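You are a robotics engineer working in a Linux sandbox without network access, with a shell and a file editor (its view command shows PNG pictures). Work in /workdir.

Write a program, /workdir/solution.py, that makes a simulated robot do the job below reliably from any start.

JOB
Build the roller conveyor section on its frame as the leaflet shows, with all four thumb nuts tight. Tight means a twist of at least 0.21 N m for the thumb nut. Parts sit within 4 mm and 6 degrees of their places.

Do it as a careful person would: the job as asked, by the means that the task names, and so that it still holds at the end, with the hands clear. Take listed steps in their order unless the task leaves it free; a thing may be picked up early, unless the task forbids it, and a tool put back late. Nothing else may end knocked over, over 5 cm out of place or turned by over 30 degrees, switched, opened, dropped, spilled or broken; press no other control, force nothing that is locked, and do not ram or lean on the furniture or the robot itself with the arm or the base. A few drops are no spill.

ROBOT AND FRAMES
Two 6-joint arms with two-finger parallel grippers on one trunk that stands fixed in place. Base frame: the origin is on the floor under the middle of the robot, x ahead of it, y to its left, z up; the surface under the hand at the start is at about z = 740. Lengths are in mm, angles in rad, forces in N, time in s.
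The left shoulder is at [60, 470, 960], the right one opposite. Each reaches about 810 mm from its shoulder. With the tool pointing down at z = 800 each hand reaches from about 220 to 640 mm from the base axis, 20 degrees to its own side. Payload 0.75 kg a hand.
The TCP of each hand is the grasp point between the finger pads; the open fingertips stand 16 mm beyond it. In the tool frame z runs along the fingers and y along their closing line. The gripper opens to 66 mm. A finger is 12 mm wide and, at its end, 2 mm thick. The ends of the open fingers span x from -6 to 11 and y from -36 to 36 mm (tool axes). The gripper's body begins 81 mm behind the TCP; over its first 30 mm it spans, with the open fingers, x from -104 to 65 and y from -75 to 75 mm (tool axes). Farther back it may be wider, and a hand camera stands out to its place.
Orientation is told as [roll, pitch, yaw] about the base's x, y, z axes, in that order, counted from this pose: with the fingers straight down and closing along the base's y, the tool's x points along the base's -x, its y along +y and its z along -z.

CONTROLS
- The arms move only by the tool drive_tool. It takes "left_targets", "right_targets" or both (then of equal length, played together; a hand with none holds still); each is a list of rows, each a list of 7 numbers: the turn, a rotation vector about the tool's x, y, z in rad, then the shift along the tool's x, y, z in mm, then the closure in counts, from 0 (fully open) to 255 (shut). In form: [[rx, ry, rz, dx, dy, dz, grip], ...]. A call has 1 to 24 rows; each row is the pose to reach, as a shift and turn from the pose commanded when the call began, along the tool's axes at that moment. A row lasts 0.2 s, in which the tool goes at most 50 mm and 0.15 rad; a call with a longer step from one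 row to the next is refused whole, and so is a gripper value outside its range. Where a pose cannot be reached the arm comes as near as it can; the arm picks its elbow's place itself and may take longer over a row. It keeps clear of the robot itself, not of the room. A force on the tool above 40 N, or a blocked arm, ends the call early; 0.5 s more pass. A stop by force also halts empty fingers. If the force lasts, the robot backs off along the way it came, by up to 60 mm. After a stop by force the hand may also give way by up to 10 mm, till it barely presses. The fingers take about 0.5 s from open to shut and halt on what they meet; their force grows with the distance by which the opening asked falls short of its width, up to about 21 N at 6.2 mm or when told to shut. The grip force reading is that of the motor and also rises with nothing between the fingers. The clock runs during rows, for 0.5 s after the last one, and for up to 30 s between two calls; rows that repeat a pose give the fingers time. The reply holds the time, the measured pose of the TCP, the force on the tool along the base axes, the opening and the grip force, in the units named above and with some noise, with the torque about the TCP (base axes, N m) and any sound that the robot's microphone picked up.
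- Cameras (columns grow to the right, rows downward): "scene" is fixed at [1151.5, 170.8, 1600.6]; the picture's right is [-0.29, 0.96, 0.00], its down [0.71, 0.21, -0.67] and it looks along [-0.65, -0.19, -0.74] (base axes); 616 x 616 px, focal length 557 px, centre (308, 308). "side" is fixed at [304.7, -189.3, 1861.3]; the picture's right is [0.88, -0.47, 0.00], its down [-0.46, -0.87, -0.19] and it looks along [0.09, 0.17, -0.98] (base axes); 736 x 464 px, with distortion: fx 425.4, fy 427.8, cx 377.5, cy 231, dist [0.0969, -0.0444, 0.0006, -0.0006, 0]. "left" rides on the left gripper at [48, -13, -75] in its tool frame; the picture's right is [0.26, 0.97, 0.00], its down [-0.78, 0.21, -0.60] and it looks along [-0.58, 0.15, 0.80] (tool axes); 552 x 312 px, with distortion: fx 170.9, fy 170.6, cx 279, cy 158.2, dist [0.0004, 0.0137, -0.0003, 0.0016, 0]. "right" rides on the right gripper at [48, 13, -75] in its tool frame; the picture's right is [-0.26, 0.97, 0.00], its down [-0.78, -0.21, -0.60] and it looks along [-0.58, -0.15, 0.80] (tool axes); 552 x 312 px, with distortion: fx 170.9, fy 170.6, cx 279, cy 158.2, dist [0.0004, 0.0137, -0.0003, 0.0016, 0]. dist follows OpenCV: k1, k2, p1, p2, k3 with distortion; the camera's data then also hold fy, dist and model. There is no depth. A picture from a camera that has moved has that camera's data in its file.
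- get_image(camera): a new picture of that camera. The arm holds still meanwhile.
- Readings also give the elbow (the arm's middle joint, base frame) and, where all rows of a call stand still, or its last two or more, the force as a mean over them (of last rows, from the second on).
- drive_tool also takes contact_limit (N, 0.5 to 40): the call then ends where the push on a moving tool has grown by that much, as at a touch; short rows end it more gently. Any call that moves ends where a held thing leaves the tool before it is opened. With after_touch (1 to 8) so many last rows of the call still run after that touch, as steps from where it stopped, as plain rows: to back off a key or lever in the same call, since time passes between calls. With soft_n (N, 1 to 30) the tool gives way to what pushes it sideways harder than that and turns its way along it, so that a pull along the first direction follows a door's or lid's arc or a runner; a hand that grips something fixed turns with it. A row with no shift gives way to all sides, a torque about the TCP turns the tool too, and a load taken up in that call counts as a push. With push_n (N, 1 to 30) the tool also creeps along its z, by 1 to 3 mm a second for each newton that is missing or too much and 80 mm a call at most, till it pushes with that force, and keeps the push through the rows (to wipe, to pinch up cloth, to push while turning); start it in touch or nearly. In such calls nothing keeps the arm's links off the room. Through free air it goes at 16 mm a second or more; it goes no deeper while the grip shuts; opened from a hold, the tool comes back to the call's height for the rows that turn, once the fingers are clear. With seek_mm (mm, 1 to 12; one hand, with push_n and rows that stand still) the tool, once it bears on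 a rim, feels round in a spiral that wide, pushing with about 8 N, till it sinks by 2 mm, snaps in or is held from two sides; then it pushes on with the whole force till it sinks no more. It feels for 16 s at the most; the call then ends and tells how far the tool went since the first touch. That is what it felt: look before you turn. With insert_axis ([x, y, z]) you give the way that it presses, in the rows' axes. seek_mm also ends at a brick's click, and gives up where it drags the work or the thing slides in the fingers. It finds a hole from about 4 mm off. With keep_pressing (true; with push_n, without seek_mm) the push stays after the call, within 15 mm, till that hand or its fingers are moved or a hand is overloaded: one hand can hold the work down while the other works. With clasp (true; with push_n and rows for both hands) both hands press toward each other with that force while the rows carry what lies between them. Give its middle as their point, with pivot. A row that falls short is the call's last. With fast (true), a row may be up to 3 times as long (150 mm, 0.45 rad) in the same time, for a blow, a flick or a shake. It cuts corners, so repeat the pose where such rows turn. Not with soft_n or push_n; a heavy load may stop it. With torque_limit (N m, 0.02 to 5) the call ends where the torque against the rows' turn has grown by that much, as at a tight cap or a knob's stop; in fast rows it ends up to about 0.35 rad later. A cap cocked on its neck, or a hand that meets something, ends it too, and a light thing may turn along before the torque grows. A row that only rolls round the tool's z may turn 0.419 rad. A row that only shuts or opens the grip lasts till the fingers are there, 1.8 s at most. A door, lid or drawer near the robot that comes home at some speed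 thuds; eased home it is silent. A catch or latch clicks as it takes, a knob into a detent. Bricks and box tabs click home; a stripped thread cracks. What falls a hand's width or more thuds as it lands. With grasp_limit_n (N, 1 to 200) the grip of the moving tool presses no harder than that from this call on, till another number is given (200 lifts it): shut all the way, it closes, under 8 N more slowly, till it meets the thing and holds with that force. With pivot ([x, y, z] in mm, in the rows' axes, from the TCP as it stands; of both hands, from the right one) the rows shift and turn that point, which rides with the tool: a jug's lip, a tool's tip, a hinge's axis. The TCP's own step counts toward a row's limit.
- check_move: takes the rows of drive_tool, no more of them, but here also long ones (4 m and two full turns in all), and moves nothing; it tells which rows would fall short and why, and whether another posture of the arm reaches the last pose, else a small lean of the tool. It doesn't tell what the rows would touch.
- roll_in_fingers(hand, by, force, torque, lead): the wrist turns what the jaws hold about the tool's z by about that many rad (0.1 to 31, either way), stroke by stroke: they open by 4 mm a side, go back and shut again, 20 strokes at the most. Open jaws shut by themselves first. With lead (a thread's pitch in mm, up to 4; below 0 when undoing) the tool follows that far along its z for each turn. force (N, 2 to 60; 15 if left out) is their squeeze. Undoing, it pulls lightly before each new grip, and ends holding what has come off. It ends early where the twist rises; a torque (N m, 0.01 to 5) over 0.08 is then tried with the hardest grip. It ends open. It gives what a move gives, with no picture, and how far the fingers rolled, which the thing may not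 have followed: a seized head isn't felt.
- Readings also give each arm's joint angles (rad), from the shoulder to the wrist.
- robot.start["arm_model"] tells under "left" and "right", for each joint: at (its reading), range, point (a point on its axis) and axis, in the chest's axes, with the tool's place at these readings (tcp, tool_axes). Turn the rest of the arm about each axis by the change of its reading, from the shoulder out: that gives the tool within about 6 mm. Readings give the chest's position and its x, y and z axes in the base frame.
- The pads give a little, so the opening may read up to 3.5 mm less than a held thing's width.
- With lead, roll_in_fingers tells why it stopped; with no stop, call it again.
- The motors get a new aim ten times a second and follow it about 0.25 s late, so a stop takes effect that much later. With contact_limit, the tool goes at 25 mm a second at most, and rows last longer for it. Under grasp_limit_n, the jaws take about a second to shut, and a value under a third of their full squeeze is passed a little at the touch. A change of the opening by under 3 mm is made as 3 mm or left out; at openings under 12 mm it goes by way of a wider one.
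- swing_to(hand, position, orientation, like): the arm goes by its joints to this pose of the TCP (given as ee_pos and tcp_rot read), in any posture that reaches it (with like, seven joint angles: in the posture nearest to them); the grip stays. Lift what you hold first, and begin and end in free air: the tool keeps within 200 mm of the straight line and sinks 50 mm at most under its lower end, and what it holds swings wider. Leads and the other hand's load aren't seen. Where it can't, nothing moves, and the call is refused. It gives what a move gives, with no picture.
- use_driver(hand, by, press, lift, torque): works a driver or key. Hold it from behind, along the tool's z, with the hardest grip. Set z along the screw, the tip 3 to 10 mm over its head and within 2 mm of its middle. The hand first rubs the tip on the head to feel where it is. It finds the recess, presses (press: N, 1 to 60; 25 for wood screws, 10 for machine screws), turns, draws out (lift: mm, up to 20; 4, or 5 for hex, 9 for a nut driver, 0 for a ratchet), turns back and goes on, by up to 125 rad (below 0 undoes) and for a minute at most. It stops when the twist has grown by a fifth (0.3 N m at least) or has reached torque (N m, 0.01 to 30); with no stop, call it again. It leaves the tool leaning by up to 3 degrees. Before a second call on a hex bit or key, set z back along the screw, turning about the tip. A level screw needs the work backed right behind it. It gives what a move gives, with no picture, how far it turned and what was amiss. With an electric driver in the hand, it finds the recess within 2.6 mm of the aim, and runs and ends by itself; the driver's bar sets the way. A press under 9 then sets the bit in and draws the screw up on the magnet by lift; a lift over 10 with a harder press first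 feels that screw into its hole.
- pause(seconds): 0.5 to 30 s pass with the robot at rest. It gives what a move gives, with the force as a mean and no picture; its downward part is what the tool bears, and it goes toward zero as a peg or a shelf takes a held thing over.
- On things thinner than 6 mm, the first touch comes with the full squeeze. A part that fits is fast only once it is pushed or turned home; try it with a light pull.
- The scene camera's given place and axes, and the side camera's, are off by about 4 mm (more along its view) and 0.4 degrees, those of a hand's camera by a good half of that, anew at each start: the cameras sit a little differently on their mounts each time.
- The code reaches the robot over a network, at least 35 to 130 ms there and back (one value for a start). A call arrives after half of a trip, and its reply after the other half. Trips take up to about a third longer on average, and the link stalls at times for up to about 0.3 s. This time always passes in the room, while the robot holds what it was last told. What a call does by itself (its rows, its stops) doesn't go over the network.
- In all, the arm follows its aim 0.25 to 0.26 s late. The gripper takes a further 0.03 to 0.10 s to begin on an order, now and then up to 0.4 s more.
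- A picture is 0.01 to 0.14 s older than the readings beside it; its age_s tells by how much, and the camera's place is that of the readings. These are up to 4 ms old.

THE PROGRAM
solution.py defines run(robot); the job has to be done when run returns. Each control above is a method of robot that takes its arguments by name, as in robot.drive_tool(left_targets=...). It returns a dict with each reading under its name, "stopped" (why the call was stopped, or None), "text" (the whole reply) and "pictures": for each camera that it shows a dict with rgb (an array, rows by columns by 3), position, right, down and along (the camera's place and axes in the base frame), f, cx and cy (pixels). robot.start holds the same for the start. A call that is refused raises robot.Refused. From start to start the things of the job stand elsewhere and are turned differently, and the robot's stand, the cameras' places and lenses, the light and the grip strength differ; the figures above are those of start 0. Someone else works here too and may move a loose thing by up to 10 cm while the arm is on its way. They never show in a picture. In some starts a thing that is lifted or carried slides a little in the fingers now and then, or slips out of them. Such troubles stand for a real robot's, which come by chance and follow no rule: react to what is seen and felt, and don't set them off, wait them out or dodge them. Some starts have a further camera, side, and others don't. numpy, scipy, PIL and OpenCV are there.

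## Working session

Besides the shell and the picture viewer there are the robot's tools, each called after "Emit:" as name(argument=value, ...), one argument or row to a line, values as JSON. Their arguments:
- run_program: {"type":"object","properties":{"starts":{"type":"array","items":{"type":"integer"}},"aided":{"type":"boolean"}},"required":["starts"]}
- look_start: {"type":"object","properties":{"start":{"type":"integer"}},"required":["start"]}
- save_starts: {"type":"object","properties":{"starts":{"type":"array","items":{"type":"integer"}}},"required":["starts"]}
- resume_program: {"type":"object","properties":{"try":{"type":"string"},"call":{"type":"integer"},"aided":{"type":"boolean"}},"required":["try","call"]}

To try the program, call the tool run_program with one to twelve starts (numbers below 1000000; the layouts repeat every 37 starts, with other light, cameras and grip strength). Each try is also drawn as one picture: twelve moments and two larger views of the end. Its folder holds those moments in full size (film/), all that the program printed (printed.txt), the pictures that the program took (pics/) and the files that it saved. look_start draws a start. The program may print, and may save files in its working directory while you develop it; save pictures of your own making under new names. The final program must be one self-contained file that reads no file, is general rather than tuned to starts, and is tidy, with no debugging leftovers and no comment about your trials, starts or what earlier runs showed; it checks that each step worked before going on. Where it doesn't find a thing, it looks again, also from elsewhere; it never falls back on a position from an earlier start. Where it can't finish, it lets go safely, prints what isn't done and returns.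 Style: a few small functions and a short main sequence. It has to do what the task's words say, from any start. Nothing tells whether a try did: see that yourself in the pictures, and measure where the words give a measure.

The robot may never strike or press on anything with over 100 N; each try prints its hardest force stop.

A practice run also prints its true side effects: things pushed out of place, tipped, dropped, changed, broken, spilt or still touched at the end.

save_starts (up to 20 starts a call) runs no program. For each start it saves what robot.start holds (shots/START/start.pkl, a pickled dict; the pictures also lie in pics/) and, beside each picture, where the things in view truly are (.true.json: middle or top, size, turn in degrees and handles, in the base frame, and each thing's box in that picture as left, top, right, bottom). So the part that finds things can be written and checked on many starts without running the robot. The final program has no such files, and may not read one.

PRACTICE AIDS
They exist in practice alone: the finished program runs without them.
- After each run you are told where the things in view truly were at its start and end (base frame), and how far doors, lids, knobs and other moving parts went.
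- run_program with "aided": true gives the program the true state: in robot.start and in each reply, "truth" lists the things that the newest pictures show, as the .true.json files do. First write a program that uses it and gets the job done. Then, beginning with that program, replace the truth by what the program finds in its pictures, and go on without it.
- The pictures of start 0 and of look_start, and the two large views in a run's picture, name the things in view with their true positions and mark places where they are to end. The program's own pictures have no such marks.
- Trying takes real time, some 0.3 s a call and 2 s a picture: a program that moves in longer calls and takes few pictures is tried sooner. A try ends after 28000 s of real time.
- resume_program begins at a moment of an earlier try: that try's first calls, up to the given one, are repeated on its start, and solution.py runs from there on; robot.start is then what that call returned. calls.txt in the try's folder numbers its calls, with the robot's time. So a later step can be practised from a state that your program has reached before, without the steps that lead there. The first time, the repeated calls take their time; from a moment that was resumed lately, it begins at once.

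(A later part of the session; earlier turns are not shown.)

```bash
cd /workdir; cat src/a_geom.py src/b_arm.py
```

```text
"""Builds the roller conveyor section that the leaflet shows."""
import collections
import itertools

import cv2
import numpy as np
from scipy.spatial.transform import Rotation

TABLE = 740.0
DOWN = np.diag([-1.0, 1.0, -1.0, 1.0])      # fingers straight down, closing along y


LOG = CHECKPOINT = lambda *values: None


class Trouble(Exception):
    """A step did not go as planned."""


# ---------------------------------------------------------------- poses

def at(x=0.0, y=0.0, z=0.0):
    pose = np.eye(4)
    pose[:3, 3] = x, y, z
    return pose


def turn(axis, angle):
    i, j = (axis + 1) % 3, (axis + 2) % 3
    pose = np.eye(4)
    pose[i, i] = pose[j, j] = np.cos(angle)
    pose[j, i] = np.sin(angle)
    pose[i, j] = -pose[j, i]
    return pose


def flat(x, y, yaw, z=TABLE):
    return at(x, y, z) @ turn(2, yaw)


def yaw_of(pose):
    return np.arctan2(pose[1, 0], pose[0, 0])


def inverse(pose):
    result = np.eye(4)
    result[:3, :3] = pose[:3, :3].T
    result[:3, 3] = -pose[:3, :3].T @ pose[:3, 3]
    return result


def apply(pose, points):
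    return np.asarray(points) @ pose[:3, :3].T + pose[:3, 3]


def from_step(step):
    """The pose of a step, given as a rotation vector and a shift."""
    pose = at(*step[3:])
    pose[:3, :3] = cv2.Rodrigues(np.array(step[:3], float))[0]
    return pose


def step_between(first, second):
    pose = inverse(first) @ second
    return np.r_[Rotation.from_matrix(pose[:3, :3]).as_rotvec(), pose[:3, 3]]


def twists_in(pose, twists):
    """Small motions given in the base frame, as steps of that pose."""
    rotation, origin = pose[:3, :3], pose[:3, 3]
    return np.c_[twists[:, :3] @ rotation, (twists[:, 3:] + np.cross(twists[:, :3], origin)) @ rotation]


def twists_of(pose):
    """The six small motions about and along the axes of a pose, in the base frame."""
    return twists_in(inverse(pose), np.eye(6))


def wrapped(angle, period=2 * np.pi):
    return (angle + period / 2) % period - period / 2


def grid(*axes):
    return np.array(list(itertools.product(*axes)), float)


# ---------------------------------------------------------------- arms

LINKS = [(0, 0, 0), (0, 0, 0), (59.55, 0, 300), (0, 0, 300), (0, 0, 0), (0, 0, 0)]
JOINT_AXES = [2, 1, 1, 2, 1, 2]
HAND_LENGTH = 199.7
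JOINT_LOW = np.array([-2.9, -1.7, 0.42, -2.9, 0.2, -3.0])
JOINT_HIGH = np.array([2.9, 1.205, 3.0, 2.9, 2.15, 3.0])
JOINT_STRIDE = np.array([0.07, 0.07, 0.07, 0.11, 0.11, 0.13])
# Spread of an arm's unknown errors: joint zeros, sag, camera mount, shoulder mount.
ERROR_SPREAD = np.repeat([0.02, 0.05, 0.01, 0.004, 2.5, 0.005, 5.0], 3)
SAGGING = [1, 2, 4]
OPEN = 66.0
TRAVEL = 915.0


class Arm:
    """One arm. Poses are true ones: its calibrated errors and joint friction are allowed for."""

    def __init__(self, robot, name):
        self.robot, self.name = robot, name
        self.side = 1 if name == 'left' else -1
        self.shoulder = at(60, 470 * self.side, 960)
        self.signs = np.array([-self.side, 1, 1, -self.side, 1, -self.side])
        self.errors = np.zeros(len(ERROR_SPREAD))
        self.way = np.zeros(6)
        self.extra_lag = np.zeros((2, 6))
        self.opening = OPEN
        self.held = self.grip = None      # the part in the hand, and its pose in the tool's axes
        self.parked = False
        self.astray = 0.0                 # after a stop: the share of a miss that is put down to the commanded pose
        self.read(robot.start)
        self.commanded = self.chain(self.joints)[-1]
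        self.mount = inverse(self.commanded) @ camera_pose(robot.start['pictures'][name])

    def chain(self, joints):
        """Ideal poses of the six joints and of the tool."""
        poses = [self.shoulder]
        for link, axis, angle in zip(LINKS, JOINT_AXES, joints * self.signs):
            poses.append(poses[-1] @ at(*link) @ turn(axis, angle))
        return poses[1:] + [poses[-1] @ at(z=HAND_LENGTH)]

    def joint_twists(self, chain):
        return np.array([sign * np.r_[pose[:3, axis], np.cross(pose[:3, 3], pose[:3, axis])]
                         for pose, axis, sign in zip(chain, JOINT_AXES, self.signs)])

    @staticmethod
    def load(joints):
        """Rough share of the arm's weight that the three pitching joints bear."""
        _, lift, elbow, roll, wrist, _ = joints
        sine, cosine = np.sin(lift + elbow), np.cos(lift + elbow)
        hand = sine * np.cos(wrist) + cosine * np.cos(roll) * np.sin(wrist)
        forearm = 0.975 * sine + 0.175 * hand
        return np.array([0.131 * np.cos(lift) + 0.66 * np.sin(lift) + 0.4 * forearm, forearm,
                         cosine * np.sin(wrist) + sine * np.cos(roll) * np.cos(wrist)])

    def bend(self, joints):
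        return self.errors[:6] + (self.errors[6:9] * self.load(joints.T).T) @ np.eye(6)[SAGGING]

    def base(self):
        return self.shoulder @ from_step(self.errors[15:]) @ inverse(self.shoulder)

    @property
    def pose(self):
        return self.base() @ self.chain(self.joints + self.bend(self.joints))[-1]

    def eye(self, tool):
        return tool @ self.mount @ from_step(self.errors[9:15])

    def camera(self, joints):
        """The camera's pose at these readings, and how it moves with each of the arm's errors."""
        chain = [self.base() @ pose for pose in self.chain(joints + self.bend(joints))]
        camera, turns = self.eye(chain[-1]), self.joint_twists(chain)
        return camera, np.vstack([turns, turns[SAGGING] * self.load(joints)[:, None],
                                  twists_of(camera), twists_of(self.shoulder)])

    def solve_all(self, poses):
        """The joint readings that put the tool at each of some poses, and which of these are in reach."""
        local = inverse(self.base() @ self.shoulder) @ poses
        x, y, z = (local[:, :3, 3] - HAND_LENGTH * local[:, :3, 2]).T
        upper, lower, crook = np.hypot(59.55, 300), 300, np.arctan2(59.55, 300)
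        cosine = np.clip((x * x + y * y + z * z - upper ** 2 - lower ** 2) / (2 * upper * lower), -1, 1)
        swing, fold = np.arctan2(y, x), np.arccos(cosine)
        lift = np.arctan2(np.hypot(x, y), z) - np.arctan2(lower * np.sin(fold), upper + lower * cosine)
        wrist = Rotation.from_euler('zy', -np.c_[swing, lift + fold]).as_matrix() @ local[:, :3, :3]
        joints = self.signs * np.c_[swing, lift - crook, fold + crook, np.arctan2(wrist[:, 1, 2], wrist[:, 0, 2]),
                                    np.arccos(np.clip(wrist[:, 2, 2], -1, 1)), np.arctan2(wrist[:, 2, 1], -wrist[:, 2, 0])]
        joints -= self.bend(joints - self.errors[:6])
        return joints, ((joints > JOINT_LOW) & (joints < JOINT_HIGH)).all(1)

    def solve(self, pose):
        """Joint readings that put the tool at a pose; None if it is out of reach."""
        joints, in_reach = self.solve_all(pose[None])
        return joints[0] if in_reach[0] else None

    def read(self, reply):
        """Takes in a reply. The tool's position is read more finely than the joints, so both count."""
        joints = np.delete(np.array(reply[self.name + '_joint angles'], float), 2)
        chain = self.chain(joints)
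        told = at(*reply[self.name + '_ee_pos'])
        told[:3, :3] = Rotation.from_euler('xyz', reply[self.name + '_tcp_rot']).as_matrix()
        weight = np.repeat([0.5, 0.01], 3)
        slope = twists_in(chain[-1], self.joint_twists(chain)) * weight
        miss = step_between(chain[-1], told @ DOWN) * weight
        self.joints = joints + np.linalg.solve(slope @ slope.T + np.eye(6), slope @ miss)
        self.width = reply[self.name + '_gripper_width']
        self.twist = -chain[-1][:3, 2] @ reply[self.name + '_moment']

    def lag(self, joints):
        """How far each joint comes to rest from its aim when it has last moved in self.way; if 0, midway between."""
        shoulder = self.load(joints)[0]
        rising, falling = self.extra_lag + np.array([[-3.4, -4.5 + 10 * shoulder, -3.5, -4.2, -4.8, -5.3],
                                                     [3.4, 13 + 40 * shoulder, 14, 3.8, 4.6, 5.3]]) / 1000
        return (rising + falling) / 2 + self.way * (rising - falling) / 2

    def aims(self, path):
        """The poses to command so that the joints follow a path."""
        aims, last, self.way = [], self.joints, np.zeros(6)
        for joints in path:
            moves = abs(joints - last) > 5e-4
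            self.way = np.where(moves, np.sign(joints - last), self.way)
            last = np.where(moves, joints, last)
            aims.append(self.chain(joints - self.lag(joints))[-1])
        return aims

    def rows(self, aims):
        closure = float(np.clip(255 * (1 - self.opening / OPEN), 0, 255))
        return {self.name + '_targets': [[*map(float, step_between(self.commanded, aim)), closure] for aim in aims]}

    def arrive(self, reply, aim):
        self.read(reply)
        self.commanded = aim
        if reply['stopped']:
            self.lose_aim()

    def drive(self, aims, **options):
        """One call of the drive. Tells why it was stopped, if it was."""
        reply = self.robot.drive_tool(**self.rows(aims), **options)
        self.arrive(reply, aims[-1])
        return reply['stopped']

    def play(self, aims):
        """Commands the poses, in rows short enough to be taken."""
        steps = []
        for first, second in zip([self.commanded] + aims, aims):
            step = step_between(first, second)
            count = int(max(np.linalg.norm(step[:3]) / 0.14, np.linalg.norm(step[3:]) / 48)) + 1
            steps += [first @ from_step(step * (k + 1) / count) for k in range(count)]
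        for first in range(0, len(steps), 24):
            stopped = self.drive(steps[first:first + 24])
            if stopped:
                raise Trouble(f'the {self.name} arm was stopped: {stopped}')

    def lose_aim(self):
        self.commanded, self.astray = self.chain(self.joints)[-1], 0.7

    def eased(self, path):
        """A joint path with points put in wherever a joint would have to hurry."""
        points = []
        for first, second in zip([self.joints] + path, path):
            count = int(max(abs(second - first) / JOINT_STRIDE)) + 1
            points += [first + (second - first) * (k + 1) / count for k in range(count)]
        return points

    def follow(self, path, learn=True):
        """Moves along a joint path; in free air the miss at its end tells the friction."""
        aims = self.aims(self.eased(path))
        self.play(aims + aims[-1:])
        if learn and self.astray:
            self.commanded = self.commanded @ from_step(self.astray * step_between(self.chain(path[-1])[-1], self.chain(self.joints)[-1]))
            self.astray *= 0.6
        elif learn:
            miss = np.clip(self.joints - path[-1], -0.01, 0.01)
            self.extra_lag[(self.way < 0).astype(int), range(6)] += 0.25 * miss * abs(self.way)
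            self.extra_lag = np.clip(self.extra_lag, -0.02, 0.02)

    def reach(self, pose):
        joints = self.solve(pose)
        if joints is None:
            raise Trouble(f'the {self.name} arm cannot reach {pose[:3, 3].round()}')
        return joints

    def line(self, pose, stride=20.0):
        """The joint path that takes the wrist straight to where it belongs for a pose."""
        wrist, end = self.pose @ at(z=-HAND_LENGTH), self.reach(pose)
        step = step_between(wrist, pose @ at(z=-HAND_LENGTH))
        count = int(max(np.linalg.norm(step[3:]), 250 * np.linalg.norm(step[:3])) / stride) + 1
        path = [self.solve(wrist @ from_step(step * k / count) @ at(z=HAND_LENGTH)) for k in range(1, count)]
        return [joints for joints in path if joints is not None] + [end]

    def move(self, pose, stride=20.0, learn=True):
        self.follow(self.line(pose, stride), learn)

    def settle(self, pose, within=0.6):
        """Corrects until the tool is at the pose; a turn counts by what it does 100 mm away, height by a third."""
        for _ in range(8):
            tilt, miss = step_between(self.pose, pose)[:3], (pose - self.pose)[:3, 3] * [1, 1, 1 / 3]
            if max(100 * np.linalg.norm(tilt), np.linalg.norm(miss)) < within:
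                break
            self.follow([self.reach(pose)])
        else:
            LOG('unsettled', self.name, step_between(self.pose, pose), self.joints, self.astray)

    def set_fingers(self, opening):
        self.opening = opening
        self.play(self.aims([self.joints]) * 3)

    def relax(self):
        """Takes the pressure off whatever the hand bears on."""
        self.follow([self.joints], learn=False)

    def seek(self):
        """Presses down and feels round for a way in."""
        self.drive([self.commanded] * 2, push_n=8, seek_mm=4, insert_axis=(-self.pose[2, :3]).tolist())
        self.lose_aim()

    @property
    def wrist(self):
        """How far the hand is rolled about its z."""
        return self.signs[5] * self.joints[5]

    def roll(self, angle, **options):
        """Rolls the hand about its z. Tells why it was stopped, if it was."""
        count = int(abs(angle) / 0.4) + 1
        return self.drive([self.commanded @ turn(2, angle * (k + 1) / count) for k in range(count)], **options)

    def raised(self, pose, height):
        """The pose at another height, drawn towards the shoulder as far as is needed to reach it with ease."""
        pose = at(z=height - pose[2, 3]) @ pose
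        inward = np.r_[(self.shoulder - pose)[:2, 3], 0]
        for share in np.arange(0, 0.5, 0.005):
            joints = self.solve(at(*share * inward) @ pose)
            if joints is not None and joints[2] > 0.7:
                return at(*share * inward) @ pose
        return pose

    def rise(self):
        if self.pose[2, 3] < TRAVEL - 15:
            self.move(self.raised(self.pose, TRAVEL))
        if self.astray:
            self.swing(np.clip(self.joints, JOINT_LOW, JOINT_HIGH))

    def travel(self, pose):
        """Goes to a pose by way of the height at which nothing stands."""
        self.rise()
        over = self.raised(pose, max(TRAVEL, pose[2, 3]))
        self.follow(self.line(over) if self.held else [self.reach(over)])
        if pose[2, 3] < TRAVEL:
            self.move(pose)
        self.parked = False

    def swing(self, joints):
        """Lets the robot find its own way to a posture, which also fixes the commanded pose anew."""
        aim = self.chain(joints)[-1]
        orientation = Rotation.from_matrix((aim @ DOWN)[:3, :3]).as_euler('xyz')
        self.read(self.robot.swing_to(hand=self.name, position=aim[:3, 3].tolist(), orientation=orientation.tolist(),
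                                      like=np.insert(joints, 2, 0).tolist()))
        self.commanded, self.astray = aim, 0.0

    def park(self):
        """Swings the hand out of the way."""
        self.rise()
        self.swing(self.reach(at(300, 480 * self.side, 1030) @ DOWN))
        self.parked = True
```

```bash
cd /workdir; cat src/c_view.py src/d_things.py
```

```text
# ---------------------------------------------------------------- pictures and edge fitting

Fit = collections.namedtuple('Fit', 'pose information share count')


def camera_pose(picture):
    left, _, right = np.linalg.svd(np.array([picture['right'], picture['down'], picture['along']]).T)
    pose = at(*picture['position'])
    pose[:3, :3] = left @ right
    return pose


def sample(image, pixels):
    pixels = pixels.astype(np.float32)
    return cv2.remap(image, pixels[..., 0], pixels[..., 1], cv2.INTER_LINEAR, borderMode=cv2.BORDER_REPLICATE)


class View:
    """A picture with its camera; `usable` leaves out the border and the hand's own fingers."""

    def __init__(self, picture, pose):
        self.pose = pose
        self.rgb = picture['rgb'].astype(np.float32)
        self.light = 255 * (self.rgb / 255) ** 1.8
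        self.focal = np.array([picture['f'], picture.get('fy', picture['f'])])
        self.centre = np.array([picture['cx'], picture['cy']]) - 0.5
        self.lens = picture.get('dist', np.zeros(5))
        self.usable = np.pad(np.ones(np.subtract(self.rgb.shape[:2], 8), np.float32), 4)

    def pixels(self, points):
        """Where points, given in the camera's axes, show in the picture."""
        k1, k2, p1, p2, k3 = self.lens
        depth = np.maximum(points[..., 2], 1e-3)
        x, y = points[..., 0] / depth, points[..., 1] / depth
        r2 = np.minimum(x * x + y * y, 5)
        gain = 1 + r2 * (k1 + r2 * (k2 + r2 * k3))
        return np.stack([x * gain + 2 * p1 * x * y + p2 * (r2 + 2 * x * x),
                         y * gain + p1 * (r2 + 2 * y * y) + 2 * p2 * x * y], -1) * self.focal + self.centre

    def project(self, points):
        return self.pixels(apply(inverse(self.pose), points))

    def sees(self, pixels):
        return sample(self.usable, pixels.reshape(1, -1, 2) if pixels.ndim < 3 else pixels).reshape(pixels.shape[:-1]) > 0.99

    def outline(self, pose, edges):
        """Pixels and normals of the edge points of a thing at a pose in the camera's axes, and which are in view."""
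        points = apply(pose, edges[:, :3])
        pixels = self.pixels(points)
        along = self.pixels(points + 0.5 * edges[:, 3:] @ pose[:3, :3].T) - pixels
        length = np.linalg.norm(along, axis=1) + 1e-9
        seen = self.sees(pixels) & (length * points[:, 2] > 0.12 * self.focal[0])
        return pixels, along[:, ::-1] * [-1, 1] / length[:, None], seen

    def nearest_edges(self, pixels, normals, reach):
        """Offset along each normal to the likeliest edge, and that edge's contrast."""
        offsets = np.arange(-reach - 1, reach + 1.01, 0.5)
        line = pixels[:, None] + offsets[None, :, None] * normals[:, None]
        along = (normals[:, ::-1] * [1, -1])[:, None]
        profile = sum(sample(self.light, line + k * along) for k in (-0.8, 0, 0.8)) / 3
        slope = np.linalg.norm(profile[:, 2:] - profile[:, :-2], axis=2)
        inner, offsets = slope[:, 1:-1], offsets[2:-2]
        peaks = (inner >= slope[:, :-2]) & (inner > slope[:, 2:]) & (inner > 0.35 * slope.max(1, keepdims=True))
        score = np.minimum(inner, 40) * peaks * np.exp(-0.5 * (offsets / (0.6 * reach)) ** 2)
        best = score.argmax(1)
        before, peak, after = (slope[range(len(best)), best + k] for k in range(3))
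        shift = 0.25 * (before - after) / np.minimum(before - 2 * peak + after, -1e-6)
        return offsets[best] + shift, peak * (score.max(1) > 0)

    def coloured(self, colour):
        return colour(*np.moveaxis(self.rgb, 2, 0)).astype(np.float32)

    def best_match(self, poses, edges, blur, marks=()):
        """Of many poses in the camera's axes, the one at which a thing's edges and coloured marks suit the picture."""
        image = cv2.GaussianBlur(self.light, (0, 0), 0.7 * blur)
        gx, gy = cv2.Sobel(image, -1, 1, 0) / 8, cv2.Sobel(image, -1, 0, 1) / 8
        field = np.dstack([(gx * gx - gy * gy).sum(2), (2 * gx * gy).sum(2)])
        field *= (self.usable / ((gx * gx + gy * gy).sum(2) + 150))[..., None]
        field, scores = cv2.GaussianBlur(field, (0, 0), blur), []
        edges = edges[::len(edges) // 150 + 1]
        marks = [(spots, cv2.GaussianBlur(self.coloured(colour), (0, 0), 1) * self.usable) for spots, colour in marks if len(spots)]
        for batch in np.array_split(poses, len(poses) // 2000 + 1):
            turns = batch[:, :3, :3].transpose(0, 2, 1)
            points = edges[:, :3] @ turns + batch[:, None, :3, 3]
            pixels = self.pixels(points)
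            dx, dy = np.moveaxis(self.pixels(points + edges[:, 3:] @ turns) - pixels, -1, 0)
            doubled = np.stack([dy * dy - dx * dx, -2 * dx * dy], -1) / (dx * dx + dy * dy + 1e-9)[..., None]
            scores.append((sample(field, pixels) * doubled).sum(2).mean(1) + 0.5 * sum(
                sample(chart, self.pixels(spots @ turns + batch[:, None, :3, 3])).mean(1) for spots, chart in marks))
        return poses[np.concatenate(scores).argmax()]

    def fit(self, pose, edges_at, spread, reaches=(5, 4, 3, 2.5, 2, 2)):
        """Fits a thing's pose in the camera's axes to the edges in the picture.

        edges_at(pose) gives the thing's unhidden edge points, spread how far each of its six motions may
        go (or an information matrix). Returns the pose, its information matrix, and the share and number of edge points that match.
        """
        start, prior = pose, spread if np.ndim(spread) == 2 else np.diag(np.array(spread, float) ** -2)
        nudges = [from_step(step) for step in np.diag(np.repeat([1e-4, 1e-2], 3))]
        for reach in reaches:
            edges = edges_at(pose)
            pixels, normals, seen = self.outline(pose, edges) if len(edges) else ([], [], [])
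            if sum(seen) < 10:
                return start, prior, 0.0, 0
            points, pixels, normals = edges[seen, :3], pixels[seen], normals[seen]
            offsets, contrast = self.nearest_edges(pixels, normals, reach)
            slopes = np.array([((self.pixels(apply(pose @ nudge, points)) - pixels) * normals).sum(1)
                               for nudge in nudges]).T / np.repeat([1e-4, 1e-2], 3)
            trust, step, gone = 4 * np.clip(contrast / 25, 0, 1) * (contrast > 7), np.zeros(6), step_between(start, pose)
            for _ in range(6):
                weights = trust / (1 + ((offsets - slopes @ step) * 5 / reach) ** 2) ** 2
                information = slopes.T @ (weights[:, None] * slopes) + prior
                step = np.linalg.solve(information, slopes.T @ (weights * offsets) - prior @ gone)
            pose = pose @ from_step(step)
        matches = (abs(offsets - slopes @ step) < 0.8) & (contrast > 7)
        return Fit(pose, information, matches.mean(), int(matches.sum()))


# ---------------------------------------------------------------- the things and their shapes

# The frame's own axes: x across it and away from the robot, y towards slot 1, z up from the table.
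RAIL_TOP, RAIL_END, RAIL_INSIDE, RAIL_OUTSIDE = 48.0, 170.0, 72.0, 105.0
SLOTS = 135.0 - 50 * np.arange(6)
STUD_X, STUD_Y, STUD_TOP = 89.0, 110.0, 74.0
CHANNEL = -152.0
CROSS_MEMBERS = [(138, 166), (-4, 24), (-166, -138)]


def segment(start, end, count):
    """Edge points along a line, each with the edge's direction."""
    start, span = np.array(start, float), np.subtract(end, start, dtype=float)
    shares = (np.arange(count)[:, None] + 0.5) / count
    return np.c_[start + shares * span, np.tile(span / np.linalg.norm(span), (count, 1))]


def circle(centre, axis, radius, count):
    angles = np.arange(count) * 2 * np.pi / count
    u, v = np.eye(3)[(axis + 1) % 3], np.eye(3)[(axis + 2) % 3]
    cosine, sine = np.cos(angles)[:, None], np.sin(angles)[:, None]
    return np.c_[centre + radius * (cosine * u + sine * v), cosine * v - sine * u]


def flanks(start, end, radius, eye, count):
    """The two lines that bound a cylinder as seen from the eye."""
    line = segment(start, end, count)
    axis, to_eye = line[0, 3:], eye - np.array(start)
    to_eye = to_eye - axis * (to_eye @ axis)
    distance = max(np.linalg.norm(to_eye), radius + 1)
    lean, to_eye = radius / distance, to_eye / distance
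    return np.vstack([line + np.r_[radius * (lean * to_eye + k * np.sqrt(1 - lean ** 2) * np.cross(axis, to_eye)), 0, 0, 0]
                      for k in (-1, 1)])


def box(xs, ys, zs):
    return np.sort(np.array([xs, ys, zs], float)).T


class Thing:
    """A rigid thing: its pose, the boxes that fill it, and the edges that it shows."""
    boxes = np.zeros((0, 2, 3))

    def __init__(self, pose):
        self.pose = pose

    @property
    def place(self):
        return self.pose[:3, 3]

    def hides(self, points, eye, inset=0.15):
        """Which points, in the thing's own axes, it hides from the eye."""
        sight = (eye - points)[:, None] + 1e-9
        first = (self.boxes[:, 0] + inset - points[:, None]) / sight
        second = (self.boxes[:, 1] - inset - points[:, None]) / sight
        enter, leave = np.minimum(first, second).max(2), np.maximum(first, second).min(2)
        return ((enter < leave) & (leave > 0) & (enter < 1)).any(1)

    def distance(self, points):
        """How far points in the base frame are from the thing."""
        local = apply(inverse(self.pose), points)[:, None]
        beyond = np.maximum(self.boxes[:, 0] - local, local - self.boxes[:, 1])
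        return (np.linalg.norm(np.maximum(beyond, 0), axis=2) + np.minimum(beyond.max(2), 0)).min(1)

    def rim(self):
        """Points all round the thing, halfway up."""
        (x0, y0, z0), (x1, y1, z1) = self.boxes[0]
        xs, ys, zs = np.linspace(x0, x1, 30), np.linspace(y0, y1, 10), [(z0 + z1) / 2]
        return apply(self.pose, np.vstack([grid(xs, [y0, y1], zs), grid([x0, x1], ys, zs)]))

    def edges_in(self, view, others):
        """The function that gives the edges left in sight when the thing has a pose in the camera's axes."""
        def edges_at(pose):
            edges = self.edges(inverse(pose)[:3, 3])
            for other in others:
                if other is not self and len(edges):
                    to_other = inverse(other.pose) @ view.pose
                    edges = edges[~other.hides(apply(to_other @ pose, edges[:, :3]), to_other[:3, 3], -1)]
            return edges
        return edges_at


def frame_shape():
    edges, boxes = [], []
    top, wall, under = RAIL_TOP, 84.2, 34.7
    lands = np.r_[RAIL_END, np.c_[SLOTS + 6.4, SLOTS - 6.4].ravel(), -RAIL_END]
    for s in (-1, 1):
        inside, outside = s * RAIL_INSIDE, s * RAIL_OUTSIDE
        edges += [segment([outside, -RAIL_END, z], [outside, RAIL_END, z], n) for z, n in ((top, 60), (under, 40))]
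        edges += [segment([inside, a, 4], [inside, b, 4], 11) for a, b in ((-130, -10), (30, 130))]
        edges += [segment([inside + s, y, top], [s * wall - s, y, top], 3) for y in lands[1:-1]]
        edges += [segment([s * wall, y - 4, top], [s * wall, y + 4, top], 2) for y in SLOTS]
        for a, b in zip(lands[::2], lands[1::2]):
            edges.append(segment([inside, a - 2, top], [inside, max(b, -136) + 2, top], 7 if b > CHANNEL else 2))
            boxes.append(box([inside, s * wall + s], [a, b], [4, top]))
        boxes += [box([inside, s * wall], [-RAIL_END, RAIL_END], [4, 36]),
                  box([s * wall, outside], [-RAIL_END, RAIL_END], [under, top])]
        for k in (-1, 1):
            y = k * RAIL_END
            edges += [segment([inside + s, y, top], [outside - s, y, top], 10),
                      segment([inside, y, 8], [inside, y, top - 2], 8),
                      segment([outside, y, under + 1], [outside, y, top - 1], 3)]
            boxes += [box([s * 63, inside], [CHANNEL + k * 5.8, CHANNEL + k * 8.8], [7, top]),
                      box(s * STUD_X + np.array([-2.8, 2.8]), k * STUD_Y + np.array([-2.8, 2.8]), [top, STUD_TOP])]
    for a, b in CROSS_MEMBERS:
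        edges += [segment([-62, y, 6.9], [62, y, 6.9], 24) for y in (a, b)]
        boxes.append(box([-RAIL_INSIDE, RAIL_INSIDE], [a, b], [4, 6.9]))
    return np.vstack(edges), np.array(boxes)


class Frame(Thing):
    straight_edges, boxes = frame_shape()

    def edges(self, eye):
        studs = [flanks([x, y, RAIL_TOP + 3], [x, y, STUD_TOP - 3], 3.9, eye, 8)
                 for x, y in grid([-STUD_X, STUD_X], [-STUD_Y, STUD_Y])]
        edges = np.vstack([self.straight_edges] + studs)
        return edges[~self.hides(edges[:, :3], eye)]

    @staticmethod
    def marks(_):
        rails = grid([-95, 95], np.linspace(-160, 160, 17), [RAIL_TOP])
        members = grid(np.linspace(-40, 40, 5), np.mean(CROSS_MEMBERS, 1), [7])
        windows = grid([-30, 0, 30], [-100, -70, -40, 55, 80, 105], [0])
        return [(rails, is_steel), (members, is_steel), (windows, is_table)]


class Fixture(Thing):
    """Something that the hands only have to keep away from."""

    def __init__(self, pose, size):
        super().__init__(pose)
        self.boxes = np.array([[-np.array(size) / 2, np.array(size) / 2]])


def box_edges(size, gap):
    """The twelve edges of a box, left off within `gap` of its corners."""
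    edges = []
    for axis, (a, b) in itertools.product(range(3), grid([-0.5, 0.5], [-0.5, 0.5])):
        if size[axis] > 2 * gap:
            middle = np.roll([0, a, b], axis) * size
            span = np.eye(3)[axis] * (size[axis] / 2 - gap)
            edges.append(segment(middle - span, middle + span, int(np.sqrt(size[axis]) * 2)))
    return np.vstack(edges)


def contrast(first, second):
    return (first - second) / (first + second + 20)


def is_table(r, g, b):
    return contrast(b, r) > 0.25


def is_steel(r, g, b):
    return (abs(contrast(r, b)) < 0.2) & (abs(contrast(r, g)) < 0.1) & (g > 70)


def is_pin(r, g, b):
    return (abs(contrast(r, b)) < 0.25) & (r > 60)


def is_brass(r, g, b):
    return (contrast(r, b) > 0.1) & (r > 85)


class Part(Thing):
    """A part to be fitted. It has its origin in its middle, and the fingers close along its y axis."""
    size = None
    rest = None           # height of its middle where it lies ready
    leeway = 0.8          # doubt about its place, in mm, that a good sighting may leave
    pinch = None          # height at which the pads take it, above its middle
    offsets = [(0, 0)]    # how far along it and further up they may take it instead
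    steepest = 35         # how far the hand may lean along it, in degrees
    entry = None          # how far above its seat it first meets the frame
    stand = None          # size of the stand that it lies ready on
    needs_turning = False
    spins = [np.eye(4), turn(2, np.pi)]       # turns that leave it looking the same

    def __init__(self, pose):
        super().__init__(pose)
        self.boxes = np.array([[-self.size / 2, self.size / 2]])
        self.seat = None      # its pose in the frame's axes once it lies there
        self.origin = None    # its pose and seat before it was last picked up
        self.quality = self.doubt = 0.0

    def spine(self):
        reach = (self.size[0] - self.size[1]) / 2
        return apply(self.pose, grid(np.linspace(-reach, reach, 1 + int(reach / 5)), [0], [0]))

    @classmethod
    def footprint(cls, x, y):
        """Weights for a map of its colour, seen from above: plus on the part, minus beside it and past its ends."""
        (length, width), x, y = cls.size[:2] / 2, abs(x), abs(y)
        inside = (x < length - 3) & (y < cls.core)
        beside = (x < length) & (abs(y - width - 10) < 4)
        beyond = (abs(x - length - 7) < 4) & (y < cls.core)
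        return inside / inside.sum() - 0.5 * beside / beside.sum() - 0.25 * beyond / beyond.sum()


class Roller(Part):
    size = np.array([138.0, 30, 30])
    rest, heights, core = 21.0, [21], 9
    pinch, offsets, entry = -2, [(0, 0), (-12, 0), (-12, 3), (-24, 3)], 23
    stand = (120, 46, 3)
    spins = [spin @ turn(0, roll) for spin in Part.spins for roll in np.radians(np.arange(-30, 31, 3))]

    def edges(self, eye):
        sides = flanks([-62, 0, 0], [62, 0, 0], 15, eye, 20)
        edges = [sides[np.linalg.norm(sides[:, :3] - eye, axis=1) < self.sides_show]]
        for s in (-1, 1):
            rim = circle([s * 66.5, 0, 0], 0, 15, 48)
            pin = np.vstack([flanks([s * 72, 0, 0], [s * 80, 0, 0], 3.1, eye, 5), circle([s * 81, 0, 0], 0, 3.1, 8)])
            if s * eye[0] < 69:
                share = (s * 69 - pin[:, :1]) / (eye[0] - pin[:, :1])
                pin = pin[np.linalg.norm(pin[:, 1:3] + share * (eye[1:] - pin[:, 1:3]), axis=1) > 16]
            edges += [rim[rim[:, 1:3] @ eye[1:] > 9 * np.linalg.norm(eye[1:])], pin]
        return np.vstack(edges)

    def marks(self, eye):
        facing = np.r_[0, eye[1:]] / np.linalg.norm(eye[1:])
        pins = grid([x for x in (-79, -77, -75, 75, 77, 79) if np.sign(x) * eye[0] > 69 - 0.4 * eye @ facing], [0], [0])
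        body = [(segment([-55, 0, 0], [55, 0, 0], 23)[:, :3] + 15 * facing, self.colour)]
        return body + [(pins.reshape(-1, 3) + 3 * facing, is_pin)] * (self.seat is None)

    def distance(self, points):
        local = apply(inverse(self.pose), points)
        beyond = np.c_[abs(local[:, 0]) - 69, np.hypot(local[:, 1], local[:, 2]) - 15]
        return np.linalg.norm(np.maximum(beyond, 0), axis=1) + np.minimum(beyond.max(1), 0)


class SteelRoller(Roller):
    name, count = 'steel roller', 4
    sides_show = 105      # from farther off, its mirror finish blends with the table
    colour = staticmethod(is_steel)


class BrakeRoller(Roller):
    name, count = 'brake roller', 2
    sides_show = np.inf

    @staticmethod
    def colour(r, g, b):
        return (contrast(r, g) > 0.3) & (contrast(g, b) < 0.2)


class EndStop(Part):
    name, count = 'end stop', 1
    size = np.array([141.0, 6, 88])
    rest, heights, core, leeway = 49.0, [35, 60, 86], 2.5, 2.0
    pinch, steepest, entry, stand = 30, 25, 41, (80, 34, 24)
    outline = np.vstack([box_edges(size, 8)] + [segment([x, -2, 44], [x, 2, 44], 3) for x in (-70.5, 70.5)])

    @staticmethod
    def colour(r, g, b):
        return (contrast(r, g) > 0.1) & (contrast(r, b) > 0.3) & (g > 1.25 * b)

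    def edges(self, eye):
        edges = self.outline[self.outline[:, 2] + self.place[2] > TABLE + 19]
        return edges[~self.hides(edges[:, :3], eye)]

    def marks(self, eye):
        return [(grid(np.linspace(-60, 60, 9), [3 * np.sign(eye[1])], [5, 20, 35]), self.colour)]


class Bar(Part):
    name, count = 'guide bar', 2
    size = np.array([300.0, 30, 16])
    rest, heights, core = 8.0, [3, 14], 11
    pinch, offsets, steepest, entry = 4, [(0, 0), (-12, 0), (-24, 0), (-36, 0)], 40, 26
    outline = np.vstack([box_edges(size, 2)] + [circle([x, 0, 8], 2, 5, 16) for x in (-STUD_Y, STUD_Y)])

    @staticmethod
    def colour(r, g, b):
        return (contrast(g, b) > 0.12) & (contrast(r, g) < 0.18) & (g > 60)

    def edges(self, eye):
        return self.outline[~self.hides(self.outline[:, :3], eye)]

    def marks(self, eye):
        return [(grid(np.linspace(-140, 140, 15), [-9, 9], [8]), self.colour)]


class Nut(Part):
    name, count = 'thumb nut', 4
    size = np.array([30.0, 30, 17])
    rest, heights = 8.5, [16]
    pinch, offsets, steepest, entry = 3.5, [(-3.5, 0)], 50, 10
    needs_turning = True
    spins = [turn(2, yaw) for yaw in np.arange(24) * np.pi / 12]

    @staticmethod
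    def colour(r, g, b):
        return (abs(contrast(r, b)) < 0.25) & (g < 125)

    @classmethod
    def footprint(cls, x, y):
        inside, around = abs(np.hypot(x, y) - 11) < 2, abs(np.hypot(x, y) - 22) < 3
        return inside / inside.sum() - 0.75 * around / around.sum()

    def edges(self, eye):
        return np.vstack([circle([0, 0, 7.5], 2, 7, 32), circle([0, 0, 7.5], 2, 4, 16), circle([0, 0, 7], 2, 14.4, 24)])

    def marks(self, eye):
        return [(circle([0, 0, 8], 2, 10.5, 12)[:, :3], self.colour), (circle([0, 0, 7.5], 2, 5.5, 12)[:, :3], is_brass)]

    def distance(self, points):
        local = apply(inverse(self.pose), points)
        beyond = np.c_[abs(local[:, 2]) - 8.5, np.hypot(local[:, 0], local[:, 1]) - 15]
        return np.linalg.norm(np.maximum(beyond, 0), axis=1) + np.minimum(beyond.max(1), 0)


KINDS = [SteelRoller, BrakeRoller, EndStop, Bar, Nut]

# A finger's cross-sections: z, least and greatest x, and its inner and outer face beyond half the opening.
FINGER = np.array([[-70, -32, 20.5, 6, 26], [-64, -30, 22, 6, 25], [-56, -27, 27.5, 5.5, 25], [-48, -24, 28.5, 5, 25],
                   [-38, -20, 21.5, 4, 22.5], [-20, -13, 15.5, 2.8, 16.5], [0, -6, 12, 1.5, 8], [16, -1.3, 8, 0.2, 2]])


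def finger_section(z, opening):
    low, high, inner, outer = (np.interp(z, FINGER[:, 0], column) for column in FINGER.T[1:])
    return grid([low, high], [opening / 2 + inner, opening / 2 + outer], [z])


class Hand(Thing):
    """A hand that holds a part, as far as it hides things from the other hand's camera."""
    boxes = np.array([box([-10, 14], [-27, 27], [-10, 16]), box([-22, 23], [-39, 39], [-40, -10]),
                      box([-32, 29], [-42, 42], [-70, -40]), box([-104, 65], [-75, 75], [-250, -70])])


def hand_points(opening, side):
    """Points on the outside of a hand, in the tool's axes."""
    finger = np.vstack([finger_section(z, opening) for z in (16, 12, 8, 4, 0, -4, -8, -13, -19, -26, -35, -45, -55, -65)])
    finger = np.vstack([finger, (finger[1::4] + finger[3::4]) / 2])
    body = [grid([-33, 22], np.linspace(-75, 75, 11), [-70, -110]), grid([37, 60], np.array([-25, 0]) * side, [-63, -88]),
            grid([-104, -80, -56], [-35, 0, 35], [-81]), grid([-104, 50], [-45, 0, 45], [-130, -170])]
    return np.vstack([finger, finger * [1, -1, 1]] + body)


def mask_fingers(view, tool, opening):
    levels, mask = FINGER[:, 0], np.zeros(view.usable.shape, np.uint8)
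    for upper, lower, s in ((a, b, s) for a, b in zip(levels, levels[1:]) for s in (-1, 1)):
        corners = np.vstack([finger_section(z, opening) for z in (upper, lower)]) * [1, s, 1]
        cv2.fillConvexPoly(mask, cv2.convexHull(view.project(apply(tool, corners)).clip(-9999, 9999).astype(np.int32)), 1)
    view.usable *= cv2.dilate(mask, np.ones((9, 9))) == 0
```

```bash
cd /workdir; cat src/e_find.py src/f_calib.py src/g_cell.py
```

```text
# ---------------------------------------------------------------- finding things

def poses_around(pose, xs, ys, yaws):
    """The pose, shifted along its own x and y and turned about its z in all the given ways."""
    shifts = grid(xs, ys, [0]) @ pose[:3, :3].T
    poses = np.repeat([pose @ turn(2, yaw) for yaw in yaws], len(shifts), axis=0)
    poses[:, :3, 3] += np.tile(shifts, (len(yaws), 1))
    return poses


def steps(reach, stride):
    return stride * np.arange(-round(reach / stride), round(reach / stride) + 1)


def in_sight(view, points, others):
    """Which points none of some things hides."""
    hidden = [other.hides(apply(inverse(other.pose), points), apply(inverse(other.pose), view.pose[:3, 3])) for other in others]
    return ~np.any([np.zeros(len(points), bool)] + hidden, 0)


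def colour_share(view, points, colour, others):
    """Of the points that are in sight, the share that has a colour; and the share that is in sight."""
    if not len(points):
        return 1.0, 0.0
    pixels = view.project(points)
    seen = view.sees(pixels) & in_sight(view, points, others)
    return (colour(*sample(view.rgb, pixels[None])[0].T)[seen].mean() if seen.any() else 1.0), seen.mean()


def candidates(view, kind):
    """Parts of a kind that the picture's colours suggest on the table top, the likeliest first."""
    cell, eye = (2.0 if kind is Nut else 3.0), view.pose[:3, 3]
    xs, ys = np.meshgrid(eye[0] + steps(450, cell), eye[1] + steps(450, cell), indexing='ij')
    coloured, chart, seen = view.coloured(kind.colour), 1, True
    for height in kind.heights:
        pixels = view.project(np.dstack([xs, ys, np.full_like(xs, TABLE + height)]))
        chart, seen = np.minimum(chart, sample(coloured, pixels)), seen & view.sees(pixels)
    chart = np.where(seen, chart, 0.4).astype(np.float32)
    u, v = np.meshgrid(*[steps(kind.size[0] / 2 + 14, cell)] * 2, indexing='ij')
    yaws = [0] if kind is Nut else np.linspace(0, np.pi, int(kind.size[0] / 4.6), endpoint=False)
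    scores = np.array([cv2.filter2D(chart, -1, kind.footprint(u * np.cos(a) + v * np.sin(a), v * np.cos(a) - u * np.sin(a)))
                       for a in yaws])
    best, found = scores.max(0), []
    peaks = np.argwhere((best > 0.6) & (best == cv2.dilate(best, np.ones((7, 7)))))
    for i, j in sorted(peaks, key=lambda peak: -best[tuple(peak)])[:200]:
        part = kind(flat(xs[i, j], ys[i, j], yaws[scores[:, i, j].argmax()], TABLE + kind.rest))
        if all(other.distance(part.place[None])[0] > 8 for other in found):
            found.append(part)
    return found


def refit(view, part, others, search=0, spread=(1e-3, 1e-3, 0.1, 5, 5, 0.5)):
    """Fits a part to the picture within `search` mm of where it is thought to be. Tells how well it shows, 0 to 1."""
    others = [other for other in others if other is not part]
    seen, edges_at = inverse(view.pose) @ part.pose, part.edges_in(view, others)
    if search and len(edges_at(seen)):
        yaws = [0] if isinstance(part, Nut) else steps(search, 1.5) * 1.5 / part.size[0]
        poses = poses_around(seen, steps(search, 1.5), steps(search, 1.5), yaws)
        seen = view.best_match(poses, edges_at(seen), 0.6, part.marks(inverse(seen)[:3, 3]))
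    seen, information, share, _ = view.fit(seen, edges_at, spread, (2.5, 2, 1.5, 1.5))
    part.pose = view.pose @ seen
    part.doubt = np.sqrt(np.diag(np.linalg.inv(information))[3:5].max())
    marks = [colour_share(view, apply(part.pose, points), colour, others) for points, colour in part.marks(inverse(seen)[:3, 3])]
    return share * np.prod([mark[0] for mark in marks]) * (marks[0][1] > 0.25)


def on_table(view, part, frame):
    """Whether the table top shows around both ends of a part, and the part does not reach into the frame."""
    ends = [colour_share(view, apply(part.pose, circle([x, 0, -part.rest], 2, 30, 16)[:, :3]), is_table, [frame, part])
            for x in (-part.size[0] / 2, part.size[0] / 2)]
    return all(share > 0.25 for share, _ in ends) and frame.distance(part.spine()).min() > 8


def parts_in(view, kind, frame):
    """The loose parts of a kind that a picture shows, each with the quality of its sighting."""
    found = [part for part in candidates(view, kind) if on_table(view, part, frame)][:kind.count + 4]
    for part in found:
        part.quality = refit(view, part, [frame], 9) * on_table(view, part, frame) / (1 + (part.doubt / part.leeway) ** 4)
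    return [part for part in found if part.quality > 0.3]

# ---------------------------------------------------------------- what the robot knows of its cell

class Calibration:
    """Finds both arms' errors and the frame's place from all sightings of the frame."""
    FLOOR = np.diag(np.repeat([0.0005, 0.15], 3) ** 2)

    def __init__(self, arms, frame):
        self.arms, self.frame = arms, frame
        self.places = np.array([[*frame.place[:2], yaw_of(frame.pose)]])
        self.spreads = [np.array([60, 60, 0.2])]
        self.first_guess = self.places[0].copy()
        self.sightings = []

    def loosen(self, by):
        """From now on the frame may lie that many mm from where it was."""
        self.places = np.vstack([self.places, [*self.frame.place[:2], yaw_of(self.frame.pose)]])
        self.spreads.append(by * np.array([1, 1, 1 / 200]))

    def add(self, arm, seen, information):
        root = np.linalg.cholesky(np.linalg.inv(2 * np.linalg.inv(information) + self.FLOOR)).T
        self.sightings.append((arm, arm.joints, seen, root, len(self.places) - 1))
        for _ in range(3):
            self.improve()
        self.frame.pose = flat(*self.places[-1])

    def improve(self):
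        size, count = len(ERROR_SPREAD), self.places.size
        links = np.eye(count) - np.eye(count, k=-3)
        prior = np.zeros((2 * size + count,) * 2)
        prior[:-count, :-count] = np.diag(np.tile(1 / ERROR_SPREAD, 2))
        prior[-count:, -count:] = links / np.concatenate(self.spreads)[:, None]
        state = np.r_[self.arms[0].errors, self.arms[1].errors, (self.places - self.first_guess).ravel()]
        slopes, misses = [], []
        for arm, joints, seen, root, epoch in self.sightings:
            frame, (camera, twists) = flat(*self.places[epoch]), arm.camera(joints)
            slope, first = np.zeros((6, len(state))), size * self.arms.index(arm)
            slope[:, first:first + size] = -twists_in(frame, twists).T
            first = 2 * size + 3 * epoch
            slope[3:5, first:first + 2], slope[2, first + 2] = frame[:2, :2].T, 1
            slopes.append(root @ slope)
            misses.append(root @ step_between(camera @ seen, frame))
        slopes, misses, weights = np.array(slopes), np.array(misses), np.ones(len(misses))
        for _ in range(4):
            rows = np.vstack([prior, *(slopes * weights[:, None, None])])
            step = -np.linalg.solve(rows.T @ rows, rows.T @ np.r_[prior @ state, (misses * weights[:, None]).ravel()])
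            weights = (1 + ((misses + slopes @ step) ** 2).sum(1) / 20) ** -0.5
        self.arms[0].errors += step[:size]
        self.arms[1].errors += step[size:2 * size]
        self.places += step[2 * size:].reshape(-1, 3)



# Places from which a hand looks at the frame: ahead, to its own side and up from the frame's middle, and its yaw.
VANTAGES = [(-130, 70, 220, 0), (-60, 180, 220, -1.2), (-20, 90, 190, 0)]


class Cell:
    """The arms, the frame, the parts and the bare places of the table, as the hand cameras have shown them."""
    CHART = grid(np.arange(200, 900, 10), np.arange(-700, 701, 10), [TABLE])

    def __init__(self, robot):
        self.robot = robot
        self.arms = [Arm(robot, 'left'), Arm(robot, 'right')]
        self.frame = Frame(flat(520, 20, 0))
        self.calibration = None
        self.home = None                                                 # where the frame stood at first
        self.cradles, self.stands = [], []
        self.parts = []
        self.fixtures = [Fixture(at(0, 0, 810), (376, 1220, 52))]      # the robot's own plate
        self.bare = np.zeros(len(self.CHART), bool)

    @property
    def things(self):
        return [self.frame] + self.parts + self.fixtures

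    def loose(self, kind=Part):
        return [part for part in self.parts if isinstance(part, kind) and part.seat is None]

    def seated(self):
        return [part for part in self.parts if part.seat is not None]

    def make_way(self, arm):
        for other in self.arms:
            if other is not arm and not other.parked and not other.held:
                other.park()

    def picture(self, arm):
        self.carry_along()
        view = View(self.robot.get_image(camera=arm.name)['pictures'][arm.name], arm.eye(arm.pose))
        view.hands = [Hand(other.pose) for other in self.arms if other is not arm and other.held]
        mask_fingers(view, arm.pose, arm.width)
        return view

    def frame_edges(self, view, with_parts):
        """The function that gives the frame's edges left in sight and, if asked, those of the parts on it."""
        def edges_at(seen):
            riders = [(type(part)(view.pose @ seen @ part.seat), part.seat) for part in self.seated()]
            others = [rider for rider, _ in riders] + self.loose() + view.hands
            edges = [self.frame.edges_in(view, others)(seen)]
            for rider, seat in riders * with_parts:
                own = rider.edges_in(view, others + [Frame(view.pose @ seen)])(seen @ seat)
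                edges.append(np.c_[apply(seat, own[:, :3]), own[:, 3:] @ seat[:3, :3].T])
            return np.vstack(edges)
        return edges_at

    def frame_marks(self, view):
        """Points of the frame and of the parts on it that should show in some colour."""
        marks = []
        for thing, seat in [(self.frame, np.eye(4))] + [(part, part.seat) for part in self.seated()]:
            for points, colour in thing.marks(apply(inverse(thing.pose), view.pose[:3, 3])):
                others = [part for part in self.seated() if part is not thing]
                marks.append((apply(seat, points[in_sight(view, apply(thing.pose, points), others)]), colour))
        return marks

    def fit_frame(self, view, search):
        """Fits the frame where it is expected and, if that suits the picture better, up to `search` mm from there."""
        coarse = search > 20
        seen, edges_at = inverse(view.pose) @ self.frame.pose, self.frame_edges(view, coarse)
        spread, stride = np.repeat([0.01 + min(search, 40) / 1000, 3 + min(search, 40) / 3], 3), 6 if coarse else 2
        reaches = (7, 7, 5, 4, 3, 2.5, 2, 2) if coarse else (4, 3, 2.5, 2, 2)
        fit = view.fit(seen, edges_at, spread, reaches)
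        if search and len(edges_at(seen)):
            poses = poses_around(seen, steps(search, stride), steps(search, stride), steps(search / 300, stride / 200))
            other = view.fit(view.best_match(poses, edges_at(seen), stride / 4, self.frame_marks(view)), edges_at, spread, reaches)
            if other.count > 1.04 * fit.count + 4:
                return other
        return fit

    def look(self, arm, search=0):
        """Takes a picture. Where the frame shows, it improves the calibration and the frame's place."""
        view = self.picture(arm)
        seen, information, share, count = self.fit_frame(view, search)
        view.shows_frame = share > 0.6 and count > (80 if search > 20 else 50 if search else 30)
        if view.shows_frame:
            if not self.calibration:
                pose = view.pose @ seen
                self.frame.pose = flat(*pose[:2, 3], yaw_of(pose))
                self.calibration = Calibration(self.arms, self.frame)
            self.calibration.add(arm, seen, information)
            view.pose = arm.eye(arm.pose)
            self.carry_along()
        return view

    def set_frame(self, pose):
        self.frame.pose = pose
        for part in self.seated():
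            part.pose = pose @ part.seat

    def carry_along(self):
        """Brings the poses of the parts on the frame and in the hands up to date."""
        self.set_frame(self.frame.pose)
        for arm in self.arms:
            if arm.held:
                arm.held.pose = arm.pose @ arm.grip

    def other(self, arm):
        return self.arms[arm is self.arms[0]]

    @property
    def busier_arm(self):
        return min(self.arms, key=lambda arm: arm.parked)

    def look_from(self, arm, position, target, yaw, search=0):
        """Looks at a point from as near to a position as the arm can get."""
        self.make_way(arm)
        position, inward = np.array(position, float), np.r_[330, 400 * arm.side, position[2]] - position
        for share in np.arange(0, 1, 0.03):
            pose = at(*position + share * inward) @ turn(2, yaw) @ DOWN
            ahead, wanted = pose[:3, :3] @ [-0.26, 0.12 * arm.side, 0.96], target - arm.eye(pose)[:3, 3]
            pose[:3, :3] = cv2.Rodrigues(np.cross(ahead, wanted / np.linalg.norm(wanted)))[0] @ pose[:3, :3]
            if arm.solve(pose) is not None:
                break
        arm.travel(arm.raised(pose, pose[2, 3]))
        return self.look(arm, search)

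    def find_frame(self):
        """Looks for the frame from high up, from one place after another."""
        if self.calibration:
            self.calibration.loosen(60)
        for (y, yaw), arm in itertools.product(((120, 0), (250, -0.7), (0, 0.5)), self.arms):
            x = self.frame.place[0]
            if self.look_from(arm, (x - 170, y * arm.side, 1060), self.frame.place, yaw * arm.side, 150).shows_frame:
                return
        raise Trouble('the frame was not found')

    def sight_frame(self, arm, doubt):
        """Measures the frame's place anew when it may have moved by some mm. Returns the picture."""
        self.calibration.loosen(doubt)
        for x, y, z, yaw in VANTAGES:
            middle = self.frame.place
            view = self.look_from(arm, middle + [x, y * arm.side, z], middle + [0, 0, 30], yaw * arm.side, 4 + doubt)
            if view.shows_frame:
                return view
        raise Trouble('the frame is not where it was')

    def calibrate(self, arm):
        """Looks at the frame from all round, at first from far off."""
        k, shown = arm.side, 0
        for x, y, z, yaw in ((-170, 100, 300, 0), (-60, 230, 220, -1.4), (-150, 60, 170, 0.7), (-20, 120, 260, -2.2),
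                             (-100, 150, 140, -0.7), (-200, 380, 190, -0.6)):
            middle = self.frame.place
            shown += self.look_from(arm, middle + [x, y * k, z], middle + [0, 20 * k, 30], yaw * k, 48 if shown < 2 else 8).shows_frame
        if shown < 4:
            raise Trouble(f'the {arm.name} camera did not show the frame often enough')

    def survey(self, arm, kinds, shift=(0, 0)):
        """Looks over the arm's half of the table for loose parts and bare places."""
        k, found = arm.side, []
        for x, y, ahead, yaw in ((-170, 60, 30, 0), (-50, 100, 150, 0), (-30, 330, 0, -1.4), (0, 330, 120, 0), (-130, 350, 40, 0)):
            below = self.home[:3, 3] + [x + shift[0], y * k + shift[1], 0]
            view = self.look_from(arm, below + [0, 0, 320], below + [ahead, 0, 0], yaw * k)
            pixels = view.project(self.CHART)
            self.bare |= view.sees(pixels) & (sample(view.coloured(is_table), pixels[None])[0] > 0.9)
            found += [part for kind in kinds for part in parts_in(view, kind, self.frame)]
        return found

    def take_stock(self):
        """Finds the loose parts anew, and looks from other places while any is missing."""
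        self.parts = self.seated()
        self.bare[:] = False
        for shift in ((0, 0), (70, 60), (-60, -60)):
            found = [part for arm in self.arms for part in self.survey(arm, self.missing(), shift)]
            for part in sorted(found, key=lambda part: -part.quality):
                room = all(other.distance(part.spine()).min() > 5 for other in self.parts)
                if room and type(part) in self.missing():
                    self.parts.append(part)
            if not self.missing():
                return
        raise Trouble('not found: ' + ', '.join(kind.name for kind in self.missing()))

    def missing(self):
        return [kind for kind in KINDS if sum(isinstance(part, kind) for part in self.parts) < kind.count]

    @property
    def table_edge(self):
        """Where the table begins in front of the robot."""
        xs, counts = np.unique(self.CHART[self.bare & (abs(self.CHART[:, 1]) < 450), 0], return_counts=True)
        return xs[counts > 20].min() - 5

    def shows_in_seat(self, view, part):
        seat = self.frame.pose @ part.seat
        quality = refit(view, part, self.things, 0, (0.02, 0.02, 0.03, 2, 2, 2))
        miss, part.pose = step_between(seat, part.pose), seat
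        LOG('seated', part.name, '%.2f' % quality, miss, self.frame.place[:2])
        return view.shows_frame and quality > 0.35 and np.linalg.norm(miss[3:]) < 4

    def check_seats(self, parts):
        """Looks from one place after another till these parts have shown in their seats. Tells whether all did."""
        self.calibration.loosen(3)
        for arm, (x, y, z, yaw) in itertools.product((self.busier_arm, self.other(self.busier_arm)), VANTAGES):
            if parts:
                middle = self.frame.place
                view = self.look_from(arm, middle + [x, y * arm.side, z], middle + [0, 0, 30], yaw * arm.side, 7)
                parts = [part for part in parts if not self.shows_in_seat(view, part)]
        for part in parts:
            part.seat = None
        return not parts

    def explore(self):
        """Finds where everything is. The first time it also calibrates the arms and notes where things belong."""
        self.find_frame()
        if self.home is None:
            for arm in self.arms:
                self.calibrate(arm)
            self.home = self.frame.pose.copy()
        self.check_seats(self.seated())
        self.take_stock()
        if not self.stands:
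            self.cradles = [part.pose for part in self.loose(Roller)]
            self.stands = [Fixture(flat(*part.place[:2], yaw_of(part.pose), TABLE + part.stand[2] / 2), part.stand)
                           for part in self.parts if part.stand]
            self.fixtures += self.stands
        CHECKPOINT(self)
```

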